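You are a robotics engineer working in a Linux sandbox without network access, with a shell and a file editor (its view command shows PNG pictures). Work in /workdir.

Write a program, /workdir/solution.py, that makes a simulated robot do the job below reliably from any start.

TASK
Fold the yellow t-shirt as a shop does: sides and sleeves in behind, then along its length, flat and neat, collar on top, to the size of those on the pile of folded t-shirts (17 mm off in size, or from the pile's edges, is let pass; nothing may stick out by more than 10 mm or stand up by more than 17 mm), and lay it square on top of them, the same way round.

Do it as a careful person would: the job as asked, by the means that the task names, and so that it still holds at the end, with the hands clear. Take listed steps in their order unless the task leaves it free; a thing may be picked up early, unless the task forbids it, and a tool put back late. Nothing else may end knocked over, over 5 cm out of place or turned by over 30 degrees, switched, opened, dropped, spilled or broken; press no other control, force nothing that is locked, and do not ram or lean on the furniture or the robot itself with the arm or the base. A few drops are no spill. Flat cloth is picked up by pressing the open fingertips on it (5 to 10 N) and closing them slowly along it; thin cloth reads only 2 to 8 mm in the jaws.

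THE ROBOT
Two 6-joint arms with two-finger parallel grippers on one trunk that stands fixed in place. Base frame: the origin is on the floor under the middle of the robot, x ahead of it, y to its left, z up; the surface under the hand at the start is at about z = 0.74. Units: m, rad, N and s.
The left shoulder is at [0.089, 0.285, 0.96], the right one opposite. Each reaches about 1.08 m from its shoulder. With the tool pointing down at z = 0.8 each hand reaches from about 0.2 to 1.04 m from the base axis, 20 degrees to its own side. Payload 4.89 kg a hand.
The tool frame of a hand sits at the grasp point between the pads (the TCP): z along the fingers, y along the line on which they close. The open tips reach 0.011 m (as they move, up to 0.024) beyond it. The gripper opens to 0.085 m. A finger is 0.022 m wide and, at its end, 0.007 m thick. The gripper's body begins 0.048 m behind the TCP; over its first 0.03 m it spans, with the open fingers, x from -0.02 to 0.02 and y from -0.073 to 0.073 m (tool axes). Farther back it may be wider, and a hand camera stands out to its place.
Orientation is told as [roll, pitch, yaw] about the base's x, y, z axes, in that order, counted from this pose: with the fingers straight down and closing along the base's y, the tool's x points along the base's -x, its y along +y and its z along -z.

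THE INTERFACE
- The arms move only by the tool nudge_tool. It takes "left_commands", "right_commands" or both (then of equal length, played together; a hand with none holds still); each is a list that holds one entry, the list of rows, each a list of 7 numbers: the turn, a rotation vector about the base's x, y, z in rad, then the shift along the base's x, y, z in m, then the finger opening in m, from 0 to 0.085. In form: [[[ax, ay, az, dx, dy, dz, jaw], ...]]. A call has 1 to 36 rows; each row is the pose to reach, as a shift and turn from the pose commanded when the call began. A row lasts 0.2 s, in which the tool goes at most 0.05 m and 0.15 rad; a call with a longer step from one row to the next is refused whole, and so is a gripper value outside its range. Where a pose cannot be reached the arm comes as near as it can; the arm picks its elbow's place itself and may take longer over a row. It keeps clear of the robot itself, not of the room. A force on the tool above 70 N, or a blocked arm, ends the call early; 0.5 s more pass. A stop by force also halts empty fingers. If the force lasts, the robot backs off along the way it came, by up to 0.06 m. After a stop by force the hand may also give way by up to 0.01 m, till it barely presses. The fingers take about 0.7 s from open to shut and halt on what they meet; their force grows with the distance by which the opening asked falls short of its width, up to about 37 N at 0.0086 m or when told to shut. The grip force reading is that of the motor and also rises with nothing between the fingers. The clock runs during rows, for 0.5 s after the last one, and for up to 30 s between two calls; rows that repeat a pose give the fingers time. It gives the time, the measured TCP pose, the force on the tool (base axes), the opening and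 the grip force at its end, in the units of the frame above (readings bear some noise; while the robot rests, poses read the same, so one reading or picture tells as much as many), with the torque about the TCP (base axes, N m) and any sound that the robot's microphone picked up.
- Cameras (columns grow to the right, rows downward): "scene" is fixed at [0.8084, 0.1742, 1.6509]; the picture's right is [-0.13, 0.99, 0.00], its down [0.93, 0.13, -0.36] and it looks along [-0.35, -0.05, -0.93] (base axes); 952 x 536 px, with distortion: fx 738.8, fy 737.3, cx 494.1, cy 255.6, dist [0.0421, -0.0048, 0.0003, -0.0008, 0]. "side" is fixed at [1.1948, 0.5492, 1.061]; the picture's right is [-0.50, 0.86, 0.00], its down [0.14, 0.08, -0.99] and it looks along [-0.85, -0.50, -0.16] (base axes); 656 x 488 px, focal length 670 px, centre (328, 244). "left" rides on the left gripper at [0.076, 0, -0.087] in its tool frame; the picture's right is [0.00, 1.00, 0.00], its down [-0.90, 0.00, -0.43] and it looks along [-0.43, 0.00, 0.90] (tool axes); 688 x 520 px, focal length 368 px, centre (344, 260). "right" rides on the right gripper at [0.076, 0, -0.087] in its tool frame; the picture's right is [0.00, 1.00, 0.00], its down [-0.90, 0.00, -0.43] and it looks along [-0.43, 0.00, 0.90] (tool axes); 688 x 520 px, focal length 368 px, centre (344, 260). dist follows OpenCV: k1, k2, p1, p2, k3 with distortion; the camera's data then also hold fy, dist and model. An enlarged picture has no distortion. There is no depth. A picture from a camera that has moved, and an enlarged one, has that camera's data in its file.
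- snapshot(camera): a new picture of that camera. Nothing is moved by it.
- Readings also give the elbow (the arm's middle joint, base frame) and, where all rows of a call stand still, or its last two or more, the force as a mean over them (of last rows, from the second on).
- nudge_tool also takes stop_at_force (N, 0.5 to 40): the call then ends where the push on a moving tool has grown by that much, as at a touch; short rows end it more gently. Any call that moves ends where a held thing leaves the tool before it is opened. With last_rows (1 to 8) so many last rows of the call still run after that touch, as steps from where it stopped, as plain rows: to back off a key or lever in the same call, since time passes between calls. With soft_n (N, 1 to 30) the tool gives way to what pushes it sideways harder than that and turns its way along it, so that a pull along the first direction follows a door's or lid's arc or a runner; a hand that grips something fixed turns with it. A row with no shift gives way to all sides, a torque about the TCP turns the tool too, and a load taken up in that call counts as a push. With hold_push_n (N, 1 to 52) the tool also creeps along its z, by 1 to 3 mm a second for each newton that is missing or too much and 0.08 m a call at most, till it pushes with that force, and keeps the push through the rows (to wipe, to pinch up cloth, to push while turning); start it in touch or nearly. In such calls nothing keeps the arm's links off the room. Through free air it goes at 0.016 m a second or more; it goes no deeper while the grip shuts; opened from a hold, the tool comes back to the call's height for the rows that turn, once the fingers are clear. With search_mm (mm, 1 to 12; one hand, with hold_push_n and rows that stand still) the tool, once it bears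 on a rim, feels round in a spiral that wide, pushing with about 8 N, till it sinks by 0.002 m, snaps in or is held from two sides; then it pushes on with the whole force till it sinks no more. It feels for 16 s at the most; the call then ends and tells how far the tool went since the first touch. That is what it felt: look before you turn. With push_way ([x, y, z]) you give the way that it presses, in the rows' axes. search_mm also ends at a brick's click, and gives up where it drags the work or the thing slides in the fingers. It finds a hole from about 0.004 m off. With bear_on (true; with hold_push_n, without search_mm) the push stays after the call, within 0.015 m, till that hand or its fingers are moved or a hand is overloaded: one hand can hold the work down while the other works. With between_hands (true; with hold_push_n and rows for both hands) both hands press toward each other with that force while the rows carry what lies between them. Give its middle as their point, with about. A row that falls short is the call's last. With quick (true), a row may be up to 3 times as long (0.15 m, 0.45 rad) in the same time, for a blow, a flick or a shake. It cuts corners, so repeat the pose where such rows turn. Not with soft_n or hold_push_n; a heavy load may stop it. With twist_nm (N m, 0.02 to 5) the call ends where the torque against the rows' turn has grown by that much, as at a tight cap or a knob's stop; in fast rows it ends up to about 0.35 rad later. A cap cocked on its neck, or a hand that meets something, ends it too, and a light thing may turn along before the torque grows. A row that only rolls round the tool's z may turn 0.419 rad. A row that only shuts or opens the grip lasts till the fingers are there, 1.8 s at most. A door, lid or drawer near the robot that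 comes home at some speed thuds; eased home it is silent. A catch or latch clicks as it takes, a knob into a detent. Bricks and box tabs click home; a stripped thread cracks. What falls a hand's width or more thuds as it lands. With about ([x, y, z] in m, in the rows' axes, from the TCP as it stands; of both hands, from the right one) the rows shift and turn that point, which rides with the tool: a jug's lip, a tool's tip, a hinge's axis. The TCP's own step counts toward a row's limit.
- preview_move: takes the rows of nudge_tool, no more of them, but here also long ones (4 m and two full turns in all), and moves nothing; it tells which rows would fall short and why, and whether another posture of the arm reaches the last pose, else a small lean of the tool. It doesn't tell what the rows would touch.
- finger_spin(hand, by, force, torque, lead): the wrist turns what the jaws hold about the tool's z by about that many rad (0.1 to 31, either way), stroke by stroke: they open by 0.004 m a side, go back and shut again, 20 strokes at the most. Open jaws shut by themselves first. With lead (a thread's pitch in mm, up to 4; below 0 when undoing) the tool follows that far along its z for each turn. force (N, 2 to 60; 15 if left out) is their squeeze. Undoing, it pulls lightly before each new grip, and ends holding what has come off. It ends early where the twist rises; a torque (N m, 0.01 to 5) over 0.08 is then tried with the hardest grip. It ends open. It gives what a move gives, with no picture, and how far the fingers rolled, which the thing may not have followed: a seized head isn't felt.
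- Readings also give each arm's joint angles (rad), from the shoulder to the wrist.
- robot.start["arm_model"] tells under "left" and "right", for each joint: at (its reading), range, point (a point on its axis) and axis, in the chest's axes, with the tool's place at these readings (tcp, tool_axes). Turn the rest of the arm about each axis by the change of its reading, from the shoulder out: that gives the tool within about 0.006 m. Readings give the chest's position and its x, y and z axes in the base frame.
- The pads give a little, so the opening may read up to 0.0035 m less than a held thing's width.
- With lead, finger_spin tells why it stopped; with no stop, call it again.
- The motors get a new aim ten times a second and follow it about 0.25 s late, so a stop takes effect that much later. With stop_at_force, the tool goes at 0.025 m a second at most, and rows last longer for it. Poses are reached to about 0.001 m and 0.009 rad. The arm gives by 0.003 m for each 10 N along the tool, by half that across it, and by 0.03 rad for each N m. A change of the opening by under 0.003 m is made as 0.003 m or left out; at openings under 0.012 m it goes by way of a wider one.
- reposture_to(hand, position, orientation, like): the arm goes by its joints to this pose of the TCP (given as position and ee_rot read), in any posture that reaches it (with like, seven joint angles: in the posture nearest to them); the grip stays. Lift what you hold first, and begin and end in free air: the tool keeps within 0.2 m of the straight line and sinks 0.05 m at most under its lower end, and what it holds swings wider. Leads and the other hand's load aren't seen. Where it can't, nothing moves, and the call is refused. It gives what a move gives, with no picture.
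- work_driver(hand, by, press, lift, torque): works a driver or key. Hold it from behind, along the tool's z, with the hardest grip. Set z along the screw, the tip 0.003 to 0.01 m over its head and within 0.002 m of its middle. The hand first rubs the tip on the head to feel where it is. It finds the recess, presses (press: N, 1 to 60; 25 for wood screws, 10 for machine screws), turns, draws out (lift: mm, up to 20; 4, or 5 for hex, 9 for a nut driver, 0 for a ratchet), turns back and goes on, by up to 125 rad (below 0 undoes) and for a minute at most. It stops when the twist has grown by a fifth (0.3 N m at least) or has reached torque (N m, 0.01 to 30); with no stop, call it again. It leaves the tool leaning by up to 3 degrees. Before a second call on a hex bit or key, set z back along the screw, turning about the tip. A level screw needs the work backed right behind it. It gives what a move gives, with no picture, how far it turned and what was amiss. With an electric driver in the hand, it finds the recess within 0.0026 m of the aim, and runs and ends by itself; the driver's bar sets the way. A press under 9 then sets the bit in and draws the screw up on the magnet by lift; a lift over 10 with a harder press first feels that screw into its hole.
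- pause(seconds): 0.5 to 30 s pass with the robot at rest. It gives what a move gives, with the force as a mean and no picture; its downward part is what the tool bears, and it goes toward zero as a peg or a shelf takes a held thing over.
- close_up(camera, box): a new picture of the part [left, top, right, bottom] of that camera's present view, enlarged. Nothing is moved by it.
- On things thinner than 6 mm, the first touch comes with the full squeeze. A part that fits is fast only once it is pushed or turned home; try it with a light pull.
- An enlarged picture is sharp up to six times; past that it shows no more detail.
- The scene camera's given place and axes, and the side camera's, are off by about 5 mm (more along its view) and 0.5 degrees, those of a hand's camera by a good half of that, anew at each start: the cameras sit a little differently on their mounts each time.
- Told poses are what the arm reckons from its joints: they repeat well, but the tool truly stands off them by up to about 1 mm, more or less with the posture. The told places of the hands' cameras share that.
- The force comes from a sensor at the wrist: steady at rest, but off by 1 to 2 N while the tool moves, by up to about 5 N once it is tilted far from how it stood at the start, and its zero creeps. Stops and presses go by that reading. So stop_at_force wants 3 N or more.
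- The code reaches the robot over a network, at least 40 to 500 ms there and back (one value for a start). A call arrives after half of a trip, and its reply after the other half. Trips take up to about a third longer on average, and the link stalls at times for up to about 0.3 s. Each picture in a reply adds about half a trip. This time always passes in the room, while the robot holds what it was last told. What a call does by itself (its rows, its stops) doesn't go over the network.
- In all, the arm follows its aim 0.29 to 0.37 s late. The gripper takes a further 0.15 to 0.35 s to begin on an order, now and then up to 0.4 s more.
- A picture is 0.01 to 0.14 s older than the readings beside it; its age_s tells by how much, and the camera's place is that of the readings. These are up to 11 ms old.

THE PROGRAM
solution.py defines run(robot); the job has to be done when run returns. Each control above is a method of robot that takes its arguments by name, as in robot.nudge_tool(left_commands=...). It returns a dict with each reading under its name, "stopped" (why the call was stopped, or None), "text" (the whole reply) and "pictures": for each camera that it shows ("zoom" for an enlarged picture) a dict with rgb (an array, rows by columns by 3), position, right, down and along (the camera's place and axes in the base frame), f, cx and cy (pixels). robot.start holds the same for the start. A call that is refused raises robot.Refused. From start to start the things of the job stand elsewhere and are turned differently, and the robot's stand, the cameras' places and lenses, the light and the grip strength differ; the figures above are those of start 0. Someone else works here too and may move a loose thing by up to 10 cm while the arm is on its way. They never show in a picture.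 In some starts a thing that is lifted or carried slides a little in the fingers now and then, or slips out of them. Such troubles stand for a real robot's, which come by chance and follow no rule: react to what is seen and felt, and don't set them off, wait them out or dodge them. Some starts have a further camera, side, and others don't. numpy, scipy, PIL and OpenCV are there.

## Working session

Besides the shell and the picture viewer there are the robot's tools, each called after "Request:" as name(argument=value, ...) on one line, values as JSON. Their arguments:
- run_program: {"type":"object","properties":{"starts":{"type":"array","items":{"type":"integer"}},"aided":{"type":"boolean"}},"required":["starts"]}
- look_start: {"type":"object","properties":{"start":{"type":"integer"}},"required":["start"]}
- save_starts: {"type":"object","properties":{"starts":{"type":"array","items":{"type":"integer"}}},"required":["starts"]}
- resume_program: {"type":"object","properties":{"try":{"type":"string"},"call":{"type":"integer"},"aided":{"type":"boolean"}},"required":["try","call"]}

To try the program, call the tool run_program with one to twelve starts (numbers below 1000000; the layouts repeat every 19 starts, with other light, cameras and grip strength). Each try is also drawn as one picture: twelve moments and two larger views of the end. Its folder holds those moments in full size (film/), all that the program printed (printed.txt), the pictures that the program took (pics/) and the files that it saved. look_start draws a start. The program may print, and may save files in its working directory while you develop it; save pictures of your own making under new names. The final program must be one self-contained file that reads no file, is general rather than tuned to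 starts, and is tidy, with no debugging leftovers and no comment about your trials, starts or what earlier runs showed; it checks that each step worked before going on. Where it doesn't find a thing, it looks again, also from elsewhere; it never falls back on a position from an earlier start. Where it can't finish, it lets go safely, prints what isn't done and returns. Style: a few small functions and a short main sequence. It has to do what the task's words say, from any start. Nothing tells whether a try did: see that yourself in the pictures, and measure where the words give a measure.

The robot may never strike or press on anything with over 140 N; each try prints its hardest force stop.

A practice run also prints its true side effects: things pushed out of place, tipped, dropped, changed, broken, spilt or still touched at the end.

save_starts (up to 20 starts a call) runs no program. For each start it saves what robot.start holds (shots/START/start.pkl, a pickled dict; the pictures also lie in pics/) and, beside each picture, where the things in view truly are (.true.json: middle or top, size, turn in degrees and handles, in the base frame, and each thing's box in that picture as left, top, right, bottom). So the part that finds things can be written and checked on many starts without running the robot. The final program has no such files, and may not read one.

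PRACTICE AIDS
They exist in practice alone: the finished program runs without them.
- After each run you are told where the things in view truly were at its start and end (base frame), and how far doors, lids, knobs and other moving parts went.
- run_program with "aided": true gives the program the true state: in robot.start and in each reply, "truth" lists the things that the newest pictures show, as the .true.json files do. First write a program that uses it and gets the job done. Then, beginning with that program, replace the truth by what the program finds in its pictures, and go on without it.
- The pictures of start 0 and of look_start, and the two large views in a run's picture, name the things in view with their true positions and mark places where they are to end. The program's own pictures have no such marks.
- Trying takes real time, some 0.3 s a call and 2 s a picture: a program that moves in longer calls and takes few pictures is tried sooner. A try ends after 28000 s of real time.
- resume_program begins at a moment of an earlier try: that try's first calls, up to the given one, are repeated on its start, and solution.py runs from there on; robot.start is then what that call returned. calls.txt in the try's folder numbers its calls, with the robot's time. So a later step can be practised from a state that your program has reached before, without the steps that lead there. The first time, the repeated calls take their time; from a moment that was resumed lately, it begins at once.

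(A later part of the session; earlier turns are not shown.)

```bash
cd /workdir; ls; ls runs | tail -20; cat solution.py
```

```text
__pycache__
main.py
pics
runs
shots
solution.py
start0
tools
viz
025_start2
025_start3
025_start4
025_start5
025_start6
025_start7
025_start8
025_start9
026_start10
026_start12
026_start13
026_start2
026_start3
026_start4
027_start13
027_start2
027_start21
027_start3
027_start6
027_start8
import sys; sys.path.insert(0,'/workdir/tools')
from hooks import *
def top(arms):
    arms.robot.snapshot(camera='side'); t=truth('yellow'); say('   TOP',round(1000*(t['top_z']-.74)))
def look(arms,up,h,name,other=None):
    b=Box(main.see_yellow(arms,h)[2],up); show_box(b,name,other); return b
def run(robot):
    st=start_no()
    main.SCOOP={2:.008,21:.5,3:.011,13:.65,6:.008}.get(st,.5)
    if st in (2,3,6): main.SIDE_BITE=.018; main.FIRST_BITE=.026
    if st in (21,13): main.FORCE_SLIDE.append(1)
    else: main.FORCE_SLIDE.clear()
    robot=Logged(robot)
    arms = Arms(robot, Table([robot.start["pictures"][camera] for camera in ("scene", *HANDS)]))
    with recovering(arms):
        pile = main.see_pile(arms)
        shirt = main.spread(arms, pile)
        strip = main.fold_sides(arms, shirt, pile)
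        bundle = main.fold_length(arms, strip, pile)
        main.watch(arms,bundle.centre,'bundle')
        for d in (0.075,0.11,0.145):
            main.pat(arms,bundle.place(bundle.length/2-d),1j*bundle.up,0.008,0.045); top(arms)
        bundle=look(arms,bundle.up,.018,'patted')
        main.watch(arms,bundle.centre,'patted')
        pile = main.see_pile(arms)
        bundle=main.line_up(arms,bundle,pile); show_box(bundle,'lined')
        main.stack(arms, bundle, pile)
        for k in range(2):
            b=Box(main.see_yellow(arms, pile.height + 0.025)[2], pile.up); main.misfit(b,pile)
            main.watch(arms,pile.centre,'onpile')
            if k==0: main.slide(arms,b.centre,b.up,pile.centre,np.angle(pile.up/b.up),pile.height+.01)
```

```bash
cd /workdir; sed -n 1,560p main.py
```

```text
"""Spread out a crumpled yellow t-shirt, fold it as a shop does and lay it on the pile.

Places and directions on the table are complex numbers x + iy of the base frame.
A hand's pose is [x, y, height of the shut fingertips over the table, yaw, lean x, lean y, opening].
"""
from contextlib import contextmanager, suppress
from itertools import combinations, permutations, product
from types import SimpleNamespace

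import cv2
import numpy as np
from scipy.ndimage import gaussian_filter, gaussian_filter1d, maximum_filter1d
from scipy.spatial import cKDTree
from scipy.spatial.transform import Rotation

HANDS = ("left", "right")
SIDE = {"left": 1, "right": -1}
OTHER = {"left": "right", "right": "left"}
BASE = {"left": 0.06 + 0.42j, "right": 0.06 - 0.42j}
BASE_Z, TABLE_Z, TABLE_DEPTH = 0.96, 0.74, 0.70
FINGERTIP, OPEN = 0.0245, 0.085
TOOL_DOWN = np.diag([-1.0, 1.0, -1.0])
UP = np.array([0.0, 0.0, 1.0])
SHOULDER_GRIP, SHOULDER_EXTRA, HEM_TAPER, LENGTH_EXTRA, ARCH, EDGE_AHEAD = 0.17, 0.006, 0.012, 0.033, 0.5, 0.03
SIDE_BITE, FIRST_BITE, SLIDE_SPEED, SLIDE_PUSH, FORCE_SLIDE = 0.028, 0.036, 0.025, 4, []
SCOOP, BALANCE = 0.008, -0.015


class Setback(Exception):
    """A step did not work; the shirt has to be looked at anew."""


class Unable(Exception):
    """The job cannot be carried on."""


# ---------------------------------------------------------------- geometry

def unit(z):
    return z / (np.abs(z) + 1e-12)


def dot(a, b):
    return (a * np.conj(b)).real


def length(v):
    return np.linalg.norm(v, axis=-1)


def median(z):
    return complex(np.median(z.real), np.median(z.imag))


def space(z, height=0.0):
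    return np.stack(np.broadcast_arrays(np.real(z), np.imag(z), height), -1)


def plane(p):
    return p[..., 0] + 1j * p[..., 1]


def pose(place, height, yaw, lean=0j, jaw=0.0):
    return np.array([place.real, place.imag, height, yaw, np.real(lean), np.imag(lean), jaw])


def moved(q, shift=0j, rise=0.0, jaw=None):
    q = q + pose(complex(shift), rise, 0.0)
    return q if jaw is None else np.r_[q[:6], jaw]


def tool_frames(poses):
    """TCP positions and tool axes of poses."""
    q = np.atleast_2d(poses)
    turn = Rotation.from_rotvec(space(-1j * plane(q[:, 4:6]))) * Rotation.from_rotvec(q[:, 3:4] * UP)
    axes = turn.as_matrix() @ TOOL_DOWN
    return q[:, :3] + TABLE_Z * UP - FINGERTIP * axes[:, :, 2], axes


def pose_at(hand, tip, axes, jaw):
    """The pose with the fingertips at a point over the table and the tool along given axes."""
    lean = unit(plane(axes[:, 2])) * np.arccos(np.clip(-axes[2, 2], -1, 1))
    ahead = -plane(Rotation.from_rotvec(space(1j * lean)).apply(axes[:, 0]))
    return pose(plane(tip), tip[2], yaw_of(hand, plane(tip), ahead), lean, jaw)


def heading_to(hand, offset):
    """The direction of an arm's plane when its wrist is at an offset from its base."""
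    return unit(offset) * np.exp(1j * SIDE[hand] * np.arcsin(np.minimum(1, 0.134 / np.abs(offset))))


def yaw_of(hand, place, ahead):
    """The yaw that turns the side opposite the camera to a direction, within the wrist's range."""
    heading = heading_to(hand, place - BASE[hand])
    return np.angle(heading) + np.angle(ahead / heading)


# ---------------------------------------------------------------- the arms

HAND_BALLS = np.array([
    (0, 0, 0.005, 0.018), (0, 0.035, -0.04, 0.026), (0, -0.035, -0.04, 0.026), (0, 0.04, -0.07, 0.026),
    (0, -0.04, -0.07, 0.026), (0, 0, -0.105, 0.045), (0, 0, -0.16, 0.045), (0, 0, -0.21, 0.045),
    (0, 0, -0.262, 0.05), (0.08, 0, -0.095, 0.028), (-0.055, 0, -0.10, 0.03)])
RADII = np.r_[HAND_BALLS[:, 3], [0.05] * 4, [0.045] * 5, 0.07, 0.075]
UPPER_ARM, FOREARM, ARM_SPAN = 0.425, 0.392, 0.797


def posture(hand, poses):
    """How far the arm is stretched, its wrist roll, and the centres of balls that cover it."""
    tcp, axes = tool_frames(poses)
    side, base, fingers = SIDE[hand], space(BASE[hand], BASE_Z), axes[:, :, 2]
    wrist = tcp - 0.242 * fingers - base
    heading = heading_to(hand, plane(wrist))
    ahead, across = space(heading), side * space(1j * heading)
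    link = side * np.cross(fingers, across)
    link /= length(link)[:, None]
    knuckle = wrist - 0.1 * link
    forearm_end = knuckle + 0.127 * across
    out, high = (forearm_end * ahead).sum(1), forearm_end[:, 2]
    span = np.hypot(out, high)
    lift = np.arctan2(high, out) + np.arccos(
        np.clip((span ** 2 + UPPER_ARM ** 2 - FOREARM ** 2) / (2 * UPPER_ARM * span), -1, 1))
    elbow = UPPER_ARM * (np.cos(lift)[:, None] * ahead + np.sin(lift)[:, None] * UP)
    arm = [knuckle + 0.03 * link, knuckle - 0.02 * link, (knuckle + forearm_end) / 2, forearm_end + 0.015 * across]
    arm += [forearm_end + t * (elbow - forearm_end) for t in (0.18, 0.36, 0.54, 0.72, 0.88, 1)]
    arm.append(elbow - 0.14 * across)
    balls = np.concatenate([tcp[:, None] + np.einsum("nij,kj->nki", axes, HAND_BALLS[:, :3]),
                            np.stack(arm, 1) + base], 1)
    roll = np.arctan2(-(axes[:, :, 0] * np.cross(link, fingers)).sum(1), -(axes[:, :, 0] * link).sum(1))
    return span, roll, balls


def within_reach(hand, poses, way=None):
    """The poses, leaning away from the shoulder (or a given way) as far as it takes to reach them."""
    poses = np.atleast_2d(poses)
    outward = np.zeros_like(poses)
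    outward[:, 4:6] = space(unit(plane(poses) - BASE[hand]) if way is None else way)[..., :2]
    outward[posture(hand, poses)[0] <= ARM_SPAN] = 0
    low, high = np.zeros((len(poses), 1)), np.full((len(poses), 1), 1.2)
    for _ in range(9 if outward.any() else 0):
        middle = (low + high) / 2
        reached = posture(hand, poses + middle * outward)[0][:, None] <= ARM_SPAN
        low, high = np.where(reached, low, middle), np.where(reached, middle, high)
    return poses + high * outward


def timed(start, paths, speed=0.048, turn=0.14):
    """Rows that take the hands from their start poses through the paths, in step with each other."""
    count = max(len(path) for path in paths.values())
    keys = {h: np.array([start[h], *paths.get(h, [])]) for h in HANDS}
    keys = {h: np.pad(k, ((0, count + 1 - len(k)), (0, 0)), "edge") for h, k in keys.items()}
    fine, limit = {h: [keys[h][:1]] for h in HANDS}, []
    for i, step in enumerate(np.broadcast_to(speed, count)):
        change = {h: keys[h][i + 1] - keys[h][i] for h in HANDS}
        n = 1 + int(max(max(6 * length(d[:3]) / step, 6 * length(d[3:6]) / turn) for d in change.values()))
        for h in HANDS:
            fine[h].append(keys[h][i] + np.arange(1, n + 1)[:, None] / n * change[h])
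        limit += [step] * n
    fine = {h: within_reach(h, np.concatenate(fine[h])) for h in HANDS}
    effort = 0
    for h in HANDS:
        tcp, axes = tool_frames(fine[h])
        turns = Rotation.from_matrix(axes[1:] @ axes[:-1].transpose(0, 2, 1)).magnitude()
        effort = np.maximum(effort, np.maximum(length(np.diff(tcp, axis=0)) / limit, turns / turn))
    clock = np.r_[0, np.cumsum(effort + 1e-9)]
    n = int(np.ceil(clock[-1]))
    ticks = clock[-1] * np.arange(1, n + 1) / n
    return {h: np.stack([np.interp(ticks, clock, column) for column in fine[h].T], 1) for h in HANDS}


def clearance(rows, table):
    """The least room (m) that rows leave between the arms, to the wall and table, and in reach."""
    room, balls = [], {}
    for h in HANDS:
        span, roll, balls[h] = posture(h, rows[h])
        room += [10 * (ARM_SPAN + 0.006 - span.max()), 0.3 * (3.0 - np.abs(roll).max()),
                 (TABLE_DEPTH - table.local(plane(balls[h])).imag - RADII).min(),
                 (balls[h][:, 5:, 2] - RADII[5:]).min() - TABLE_Z + 0.01]
    apart = length(balls["left"][:, :, None] - balls["right"][:, None]) - RADII[:, None] - RADII
    return min(*room, apart.min())


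class Arms:
    """Moves the two hands along checked paths and keeps track of where they are."""

    def __init__(self, robot, table):
        self.robot, self.table, self.reading = robot, table, robot.start
        self.pose, self.aim, self.unsure = {}, {}, set()
        for h in HANDS:
            self.take_reading(h)

    def take_reading(self, hand):
        axes = Rotation.from_euler("xyz", self.reading[hand + "_ee_rot"]).as_matrix() @ TOOL_DOWN
        tip = np.array(self.reading[hand + "_position"]) + FINGERTIP * axes[:, 2] - TABLE_Z * UP
        jaw = self.pose[hand][6] if hand in self.pose else min(OPEN, self.reading[hand + "_gripper_width"])
        self.pose[hand] = self.aim[hand] = pose_at(hand, tip, axes, jaw)

    def room(self, paths, start=None):
        return clearance(timed(start or self.aim, paths), self.table)

    def move(self, paths, speed=0.048, **options):
        """Follows the paths; returns whether a stop that was asked for ended the move."""
        rows = timed(self.aim, paths, speed)
        if clearance(rows, self.table) < min(0.012, clearance(self.pose, self.table) - 0.003):
            raise Setback("no room for a move")
        touched = self.play({h: rows[h] for h in paths}, **options)
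        if not touched and not options:
            self.aim.update({h: path[-1] for h, path in paths.items()})
        return touched

    def play(self, rows, **options):
        for first in range(0, len(next(iter(rows.values()))), 36):
            commands = {}
            for h, poses in rows.items():
                part = np.asarray(poses[first:first + 36])
                tcp, axes = tool_frames(np.vstack([self.pose[h], part]))
                turns = Rotation.from_matrix(axes[1:] @ axes[0].T).as_rotvec()
                commands[h + "_commands"] = [np.c_[turns, tcp[1:] - tcp[0], np.clip(part[:, 6], 0, OPEN)].tolist()]
                self.pose[h] = self.aim[h] = part[-1]
            self.reading = self.robot.nudge_tool(**commands, **options)
            stopped = self.reading["stopped"]
            short = any(length(tool_frames(self.pose[h])[0][0] - self.reading[h + "_position"]) > 0.012 for h in rows)
            for h in rows:
                if stopped or short or "hold_push_n" in options:
                    self.unsure.add(h)
                    self.take_reading(h)
                elif h in self.unsure and self.pose[h][2] > 0.07:
                    self.unsure.remove(h)
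                    self.take_reading(h)
            if stopped and "stop_at_force" in options and "as was asked" in stopped:
                return True
            if stopped or short and "hold_push_n" not in options:
                raise Setback(stopped or "a hand fell short of its aim")
        return False

    def holds(self, hand):
        return self.pose[hand][6] == 0 and self.reading[hand + "_gripper_width"] > 0.0007

    def picture(self, camera):
        return self.robot.snapshot(camera=camera)["pictures"][camera]


# ---------------------------------------------------------------- seeing

def project(picture, points):
    """Pixel places of points in space."""
    d = points - np.asarray(picture["position"])
    depth = np.maximum(d @ np.asarray(picture["along"]), 1e-3)
    x, y = d @ np.asarray(picture["right"]) / depth, d @ np.asarray(picture["down"]) / depth
    if picture.get("dist") is not None:
        k1, k2, p1, p2, k3 = picture["dist"]
        r2 = np.minimum(x * x + y * y, 1.5)
        gain = 1 + k1 * r2 + k2 * r2 ** 2 + k3 * r2 ** 3
        x, y = x * gain + 2 * p1 * x * y + p2 * (r2 + 2 * x * x), y * gain + p1 * (r2 + 2 * y * y) + 2 * p2 * x * y
    columns, rows = picture["f"] * x + picture["cx"], picture.get("fy", picture["f"]) * y + picture["cy"]
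    return np.clip(columns, -9, 9999).astype(np.float32), np.clip(rows, -9, 9999).astype(np.float32)


def hsv(rgb):
    return cv2.cvtColor(rgb, cv2.COLOR_RGB2HSV).astype(int).transpose(2, 0, 1)


class Table:
    """The table's corner next to the robot; local places are u + iv, u along its front, v toward the wall."""

    def __init__(self, pictures):
        grid = np.add.outer(np.arange(-0.3, 1.3, 0.005), 1j * np.arange(-1.1, 1.1, 0.005))
        floor = top = 0
        for picture in pictures:
            hue, saturation, value = hsv(cv2.GaussianBlur(picture["rgb"], (0, 0), 1))
            wood = ((hue < 16) | (hue > 170)) & (saturation > 75) & (value > 25) & (value < 175)
            pale = (saturation < 85) & (value > 95) & ~wood
            pixels = project(picture, space(grid, TABLE_Z))
            floor = np.minimum(1, floor + cv2.remap(wood.astype(np.float32), *pixels, cv2.INTER_LINEAR))
            top = np.minimum(1, top + cv2.remap(pale.astype(np.float32), *pixels, cv2.INTER_LINEAR))
        top = top * (1 - floor)
        edge = (cv2.dilate(floor, np.ones((3, 3))) > 0.5) & (top > 0.5)
        slope = np.gradient(cv2.GaussianBlur(top - floor, (0, 0), 2))
        points, inward = grid[edge], unit(slope[0] + 1j * slope[1])[edge]

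        def border(direction):
            votes, bins = np.histogram(dot(points[dot(inward, direction) > 0.9], direction), np.arange(-1.5, 1.5, 0.004))
            votes = np.convolve(votes, [1, 2, 1], "same")
            return np.sqrt(votes.max()), (bins[votes.argmax()] + 0.002) * direction

        self.along = max(np.exp(1j * np.radians(np.arange(-90, 180, 0.5))), key=lambda d: border(d)[0] + border(-1j * d)[0])
        self.back = -1j * self.along
        self.corner = border(self.along)[1] + border(self.back)[1]

    def place(self, local):
        return self.corner + self.along * np.conj(local)

    def local(self, place):
        return np.conj((place - self.corner) / self.along)


def top_view(pictures, grid, height):
    """What hand pictures show beyond and between the open fingers, as seen from straight above a grid of places."""
    points = space(grid, TABLE_Z + height)
    view, nearest = np.zeros(grid.shape + (3,), np.uint8), np.full(grid.shape, np.inf)
    for picture in pictures:
        columns, rows = project(picture, points)
        high, wide = picture["rgb"].shape[:2]
        beyond = (columns >= 0) & (columns < wide - 1) & (rows >= 0) & (rows < 0.58 * high)
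        between = (np.abs(columns - wide / 2) < 0.17 * wide) & (rows >= 0) & (rows < 0.92 * high)
        distance = length(points - picture["position"]) + ~beyond
        better = (beyond | between) & (distance < nearest)
        view[better] = cv2.remap(picture["rgb"], columns, rows, cv2.INTER_LINEAR)[better]
        nearest[better] = distance[better]
    return view


def tints(view):
    """Log ratios red to green (real) and green to blue (imaginary), which shade does not change."""
    light = np.log(cv2.GaussianBlur(view, (0, 0), 0.8) + 4.0)
    return light[..., 0] - light[..., 1] + 1j * (light[..., 1] - light[..., 2])


def is_yellow(view):
    tint = tints(view)
    return (tint.imag - tint.real > 0.25) & (tint.real > 0.08)


def largest_patch(mask, grid):
    """The largest patch of a mask: its filled area and its outline with outward normals."""
    mask = cv2.morphologyEx(mask.astype(np.uint8), cv2.MORPH_OPEN, np.ones((3, 3)))
    contours = cv2.findContours(mask, cv2.RETR_EXTERNAL, cv2.CHAIN_APPROX_NONE)[0]
    if not contours:
        return None
    contour = max(contours, key=cv2.contourArea)
    filled = cv2.drawContours(np.zeros_like(mask), [contour], 0, 1, -1).astype(bool)
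    points = grid[contour[:, 0, 1], contour[:, 0, 0]]
    smooth = gaussian_filter1d(points, 6, mode="wrap")
    normals = 1j * unit(np.roll(smooth, 1) - np.roll(smooth, -1))
    normals *= np.sign(dot(points - points.mean(), normals).sum())
    return SimpleNamespace(filled=filled, area=filled.sum() * abs(grid[0, 1] - grid[0, 0]) ** 2, centre=grid[filled].mean(),
                           points=gaussian_filter1d(points, 1.5, mode="wrap"), normals=normals)


# Half the outline of the flat shirt: from between the collar's tips, real part up, imaginary part sideways.
CUFF_TOP, CUFF_BOTTOM, HEM_CORNER = -0.114 + 0.25j, -0.194 + 0.195j, -0.42 + 0.152j
HALF_OUTLINE = [("neck", -0.019), ("neck", -0.0135 + 0.03j), ("shoulder", 0.0515j), ("shoulder", -0.0095 + 0.061j),
                ("shoulder", -0.0235 + 0.089j), ("sleeve", -0.041 + 0.133j), ("sleeve", -0.052 + 0.155j),
                ("cuff", CUFF_TOP), ("armpit", CUFF_BOTTOM), ("side", -0.18 + 0.158j), ("hem", HEM_CORNER),
                (None, HEM_CORNER.real)]


def mirrored(z, side):
    return z.real + 1j * side * np.imag(z)


def make_pattern():
    rows = []
    for (part, a), (_, b) in zip(HALF_OUTLINE, HALF_OUTLINE[1:]):
        n = round(abs(b - a) / 0.004)
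        rows += [(mirrored(a + (k + 0.5) / n * (b - a), side), mirrored(-1j * unit(b - a), side), part, side,
                  {"neck": 2.5, "shoulder": 2.0, "side": 0.6, "hem": 0.6}.get(part, 1.0))
                 for k in range(n) for side in (1, -1)]
    return SimpleNamespace(**dict(zip(("points", "normals", "part", "side", "weight"), map(np.array, zip(*rows)))))


PATTERN = make_pattern()


def settle_pattern(patch, tree, neck, up):
    """Draws the pattern onto the outline; gives its place and how well each of its points is met."""
    for slack in (0.015, 0.01, 0.007, 0.005, 0.004, 0.004, 0.006):
        points, normals = neck + up * PATTERN.points, up * PATTERN.normals
        distance, nearest = tree.query(space(points))
        met = np.exp(-(distance / slack) ** 2 / 2) * (dot(normals, patch.normals[nearest]) > 0.85)
        slopes = np.c_[normals.real, normals.imag, dot(1j * (points - neck), normals)]
        weighted = slopes.T * met * PATTERN.weight
        dx, dy, turn = np.linalg.solve(weighted @ slopes + np.diag([0.1, 0.1, 0.002]),
                                       weighted @ dot(patch.points[nearest] - points, normals))
        neck, up = neck + dx + 1j * dy, up * np.exp(1j * turn)
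    return neck, up, met


def fit_pattern(patch):
    """The place of the flat pattern that explains most of a shirt's outline."""
    points, normals, guesses = patch.points[::4], patch.normals[::4], []
    for up in np.exp(1j * np.radians(np.arange(0, 360, 3))):
        i, j = np.nonzero(dot(normals[:, None], up * PATTERN.normals) > 0.95)
        chest = points[i] - up * (PATTERN.points[j] + 0.15) - patch.centre
        votes = gaussian_filter(np.histogram2d(chest.real, chest.imag, 100, [[-0.25, 0.25]] * 2, weights=PATTERN.weight[j])[0], 1)
        row, column = np.unravel_index(votes.argmax(), votes.shape)
        guesses.append((votes.max(), patch.centre + 0.005 * complex(row - 49.5, column - 49.5) + 0.15 * up, up))
    peaks = [g for k, g in enumerate(guesses) if g[0] >= max(guesses[k - 1][0], guesses[(k + 1) % len(guesses)][0])]
    tree = cKDTree(space(patch.points))
    fits = [settle_pattern(patch, tree, neck, up) for _, neck, up in sorted(peaks, key=lambda g: -g[0])[:12]]
    return max(fits, key=lambda fit: fit[2] @ PATTERN.weight)


def stitching(view, grid, patch):
    """How clearly a line of stitches runs beside each point of the outline."""
    light = np.log(1 + view[..., :2].sum(2).astype(np.float32))
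    places = patch.points[:, None] - np.arange(0.001, 0.024, 0.001) * patch.normals[:, None]
    rows, columns = (((places - grid[0, 0]) / (end - grid[0, 0])).real.astype(np.float32) for end in (grid[1, 0], grid[0, 1]))
    band = cv2.remap(light, columns, rows, cv2.INTER_LINEAR)
    valley = np.minimum(np.minimum(band[:, :-6], band[:, 6:]) - band[:, 3:-3], 0.12)
    return gaussian_filter1d(maximum_filter1d(valley, 3, axis=1), 8, axis=0, mode="wrap").max(1)


class Shirt:
    """The yellow shirt in a view from above; one that was seen before is followed from where it lay."""

    def __init__(self, view, grid, patch, before=None):
        self.points, self.normals, self.centre, self.area = patch.points, patch.normals, patch.centre, patch.area
        self.neck, self.up, self.met = (settle_pattern(patch, cKDTree(space(patch.points)), before.neck, before.up)
                                        if before else fit_pattern(patch))
        self.match, self.stitched = self.met @ PATTERN.weight, stitching(view, grid, patch)
        self.hem_corners = {side: self.points[dot(self.points, self.up * (-1 + 0.8j * side)).argmax()] for side in (1, -1)}
        hue, saturation, value = hsv(view)
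        printed = patch.filled & (saturation > 70) & (value > 40) & ((hue < 7) | (hue > 85))
        self.face_up = printed.mean() / patch.filled.mean() * self.area > 2e-4

    def shows(self, part, side=0):
        """How much of a part of the pattern the outline follows, from 0 to 1."""
        return self.met[(PATTERN.part == part) & (PATTERN.side != -side)].mean()

    def lies_flat(self):
        collar = min(self.shows(part, side) for part in ("neck", "shoulder") for side in (1, -1))
        return collar > 0.6 and self.match > 220 and self.area > 0.127 and abs(self.hem_corners[1] - self.hem_corners[-1]) > 0.24

    def place(self, local, side=1):
        return self.neck + self.up * mirrored(local, side)

    def edge_near(self, place):
        return self.points[np.abs(self.points - place).argmin()]

    def corners(self):
        """The outline's corners as (place, outward normal, merit); sharp and hemmed ones count most."""
        bulge = dot(2 * self.points - np.roll(self.points, 25) - np.roll(self.points, -25), self.normals)
        merit = bulge + np.minimum(0.13, 1.6 * maximum_filter1d(self.stitched, 41, mode="wrap"))
        found = (bulge > 0.008) & (bulge == maximum_filter1d(bulge, 41, mode="wrap"))
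        return list(zip(self.points[found], self.normals[found], merit[found]))


class Box:
    """The box round something folded; its own places count up (real) and sideways (imaginary) from its centre."""

    def __init__(self, patch, up):
        for slack in (0.6, 0.4, 0.3):
            slants = [np.angle(patch.normals / (up * edge)) for edge in (1j, -1j, -1)]
            facing = [np.abs(slant) < max(slack, np.sort(np.abs(slant))[20]) for slant in slants]
            up = up * np.exp(1j * np.dot([0.4, 0.4, 0.2], [slant[chosen].mean() for slant, chosen in zip(slants, facing)]))
        points = patch.points / up
        left, right, bottom = np.median(points.imag[facing[0]]), np.median(points.imag[facing[1]]), np.median(points.real[facing[2]])
        self.up, top = up, points.real.max()
        self.centre = self.up * complex(top + bottom, left + right) / 2
        self.length, self.width, self.points = top - bottom, left - right, patch.points
        self.outline = (patch.points - self.centre) / self.up

    def place(self, local):
        return self.centre + self.up * local

    def edge_toward(self, direction, start=0j):
        """Where a ray from one of its own places leaves the outline."""
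        seen = (self.outline - start) / direction
        return self.points[np.where(np.abs(seen.imag) < 0.004, seen.real, -1).argmax()]

    def sticks_out(self):
        return max(np.abs(self.outline.imag).max() - self.width / 2, -self.outline.real.min() - self.length / 2)


# ---------------------------------------------------------------- looking about

def rest_pose(arms, hand):
    """A pose beside the table from which the hand is out of the way."""
    table = arms.table
    choices = [pose(BASE[hand] + 0.42 * np.exp(1j * a), 0.32, a, jaw=OPEN) for a in SIDE[hand] * np.arange(-0.6, 0.7, 0.1)]
    wall = [TABLE_DEPTH - (table.local(plane(posture(hand, q)[2])).imag + RADII).max() for q in choices]
    return choices[max(k for k, room in enumerate(wall) if room >= min(0.06, max(wall)))]


def detours(start, goals, rest):
    """Ways for both hands from start to goals, from plain ones to ever more devious ones."""
    yield {h: [start[h], goals[h]] for h in HANDS}
    for h in HANDS:
        yield {h: [start[h], goals[h]], OTHER[h]: [start[OTHER[h]], start[OTHER[h]], goals[OTHER[h]]]}
    yield {h: [start[h], rest[h], goals[h]] for h in HANDS}
    chance = np.random.default_rng(0)
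    for _ in range(150):
        way = {}
        for h in HANDS:
            aside = [moved(q, 0.08 * (unit(plane(q) - plane(ends[OTHER[h]])) + complex(*chance.normal(size=2))), chance.uniform(0, 0.12))
                     for q, ends in ((start[h], start), (goals[h], goals))]
            way[h] = [aside[0], (*aside, rest[h])[chance.integers(3)], aside[1], goals[h]]
        yield way


def free_way(arms, goals, height=0.2):
    """The room on a good way of empty hands to poses, and that way; a hand that has no goal goes to rest."""
    rest = {h: rest_pose(arms, h) for h in HANDS}
    goals = {**rest, **goals}
    raised = {h: moved(arms.aim[h], rise=max(0.0, min(height, goals[h][2]) - arms.aim[h][2])) for h in HANDS}
    enough = min(0.035, clearance(arms.pose, arms.table), arms.room({h: [goals[h]] for h in HANDS}, goals)) - 0.005
    tried = []
    for way in detours(raised, goals, rest):
        tried.append((arms.room(way), way))
        if tried[-1][0] > enough:
            break
    return max(tried, key=lambda t: t[0])


def travel(arms, goals, height=0.2):
    arms.move(free_way(arms, goals, height)[1])


def nearest_hand(place):
    return min(HANDS, key=lambda h: abs(place - BASE[h]))


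def survey(arms, leans):
    """Pictures from above the free end of the table, looking along it."""
    table, pictures = arms.table, []
    for lean in leans:
        travel(arms, {"right": pose(table.place(0.22 + 0.28j), 0.40, np.angle(table.along), lean * table.along, OPEN)})
        pictures.append(arms.picture("right"))
    return pictures


def look_down_on(arms, place, aside=0.0):
    """A picture of a place, from as nearly above it as the nearer hand can get."""
    hand = nearest_hand(place)
    way, leans = unit(place - BASE[hand]), np.arange(-0.19, 0.9, 0.02)
    tips = (0.076 - 0.1115j + 0.46j * np.exp(0.19j)) * np.exp(1j * leans)
    poses = [pose(place + (tip.real + 1j * aside) * way, tip.imag, np.angle(way), lean * way, OPEN) for lean, tip in zip(leans, tips)]
    travel(arms, {hand: poses[np.maximum(posture(hand, poses)[0], ARM_SPAN - 0.02).argmin()]})
    return arms.picture(hand)


def see_yellow(arms, height):
    """The view, its grid and the yellow patch in it; a small patch is looked at from above it."""
    grid = arms.table.place(np.add.outer(np.arange(1.0, -0.1, -0.001), 1j * np.arange(-0.08, 0.72, 0.001)))
    for leans in ((-0.35, 0.2), (-0.6, 0.0, 0.55)):
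        pictures = survey(arms, leans)
        patch = largest_patch(is_yellow(top_view(pictures, grid, height)), grid)
        if patch and patch.area > 0.01:
            if patch.area < 0.06:
                pictures.append(look_down_on(arms, patch.centre))
            view = top_view(pictures, grid, height)
            return view, grid, largest_patch(is_yellow(view), grid)
    raise Unable("the yellow t-shirt is not to be seen")


def see_shirt(arms, before=None):
    return Shirt(*see_yellow(arms, 0.003), before)


def find_pile(arms):
    """Roughly where the pile is, with the tints of its top and of the bare table."""
    grid = arms.table.place(np.add.outer(np.arange(0.1, 1.2, 0.004), 1j * np.arange(0.02, 0.68, 0.004)))
    in_reach = np.minimum(*(np.abs(grid - BASE[h]) for h in HANDS)) < 1.08
    for lean in (0.55, 0.3, 0.75, 0.0):
        view = top_view(survey(arms, [lean]), grid, 0.03)
        tint, seen = tints(view), view.any(2) & in_reach
        bare = median(tint[seen])
        coloured = seen & (np.abs(tint - bare) > 0.25) & ~is_yellow(view)
        patch = largest_patch(cv2.morphologyEx(coloured.astype(np.uint8), cv2.MORPH_OPEN, np.ones((7, 7))), grid)
```

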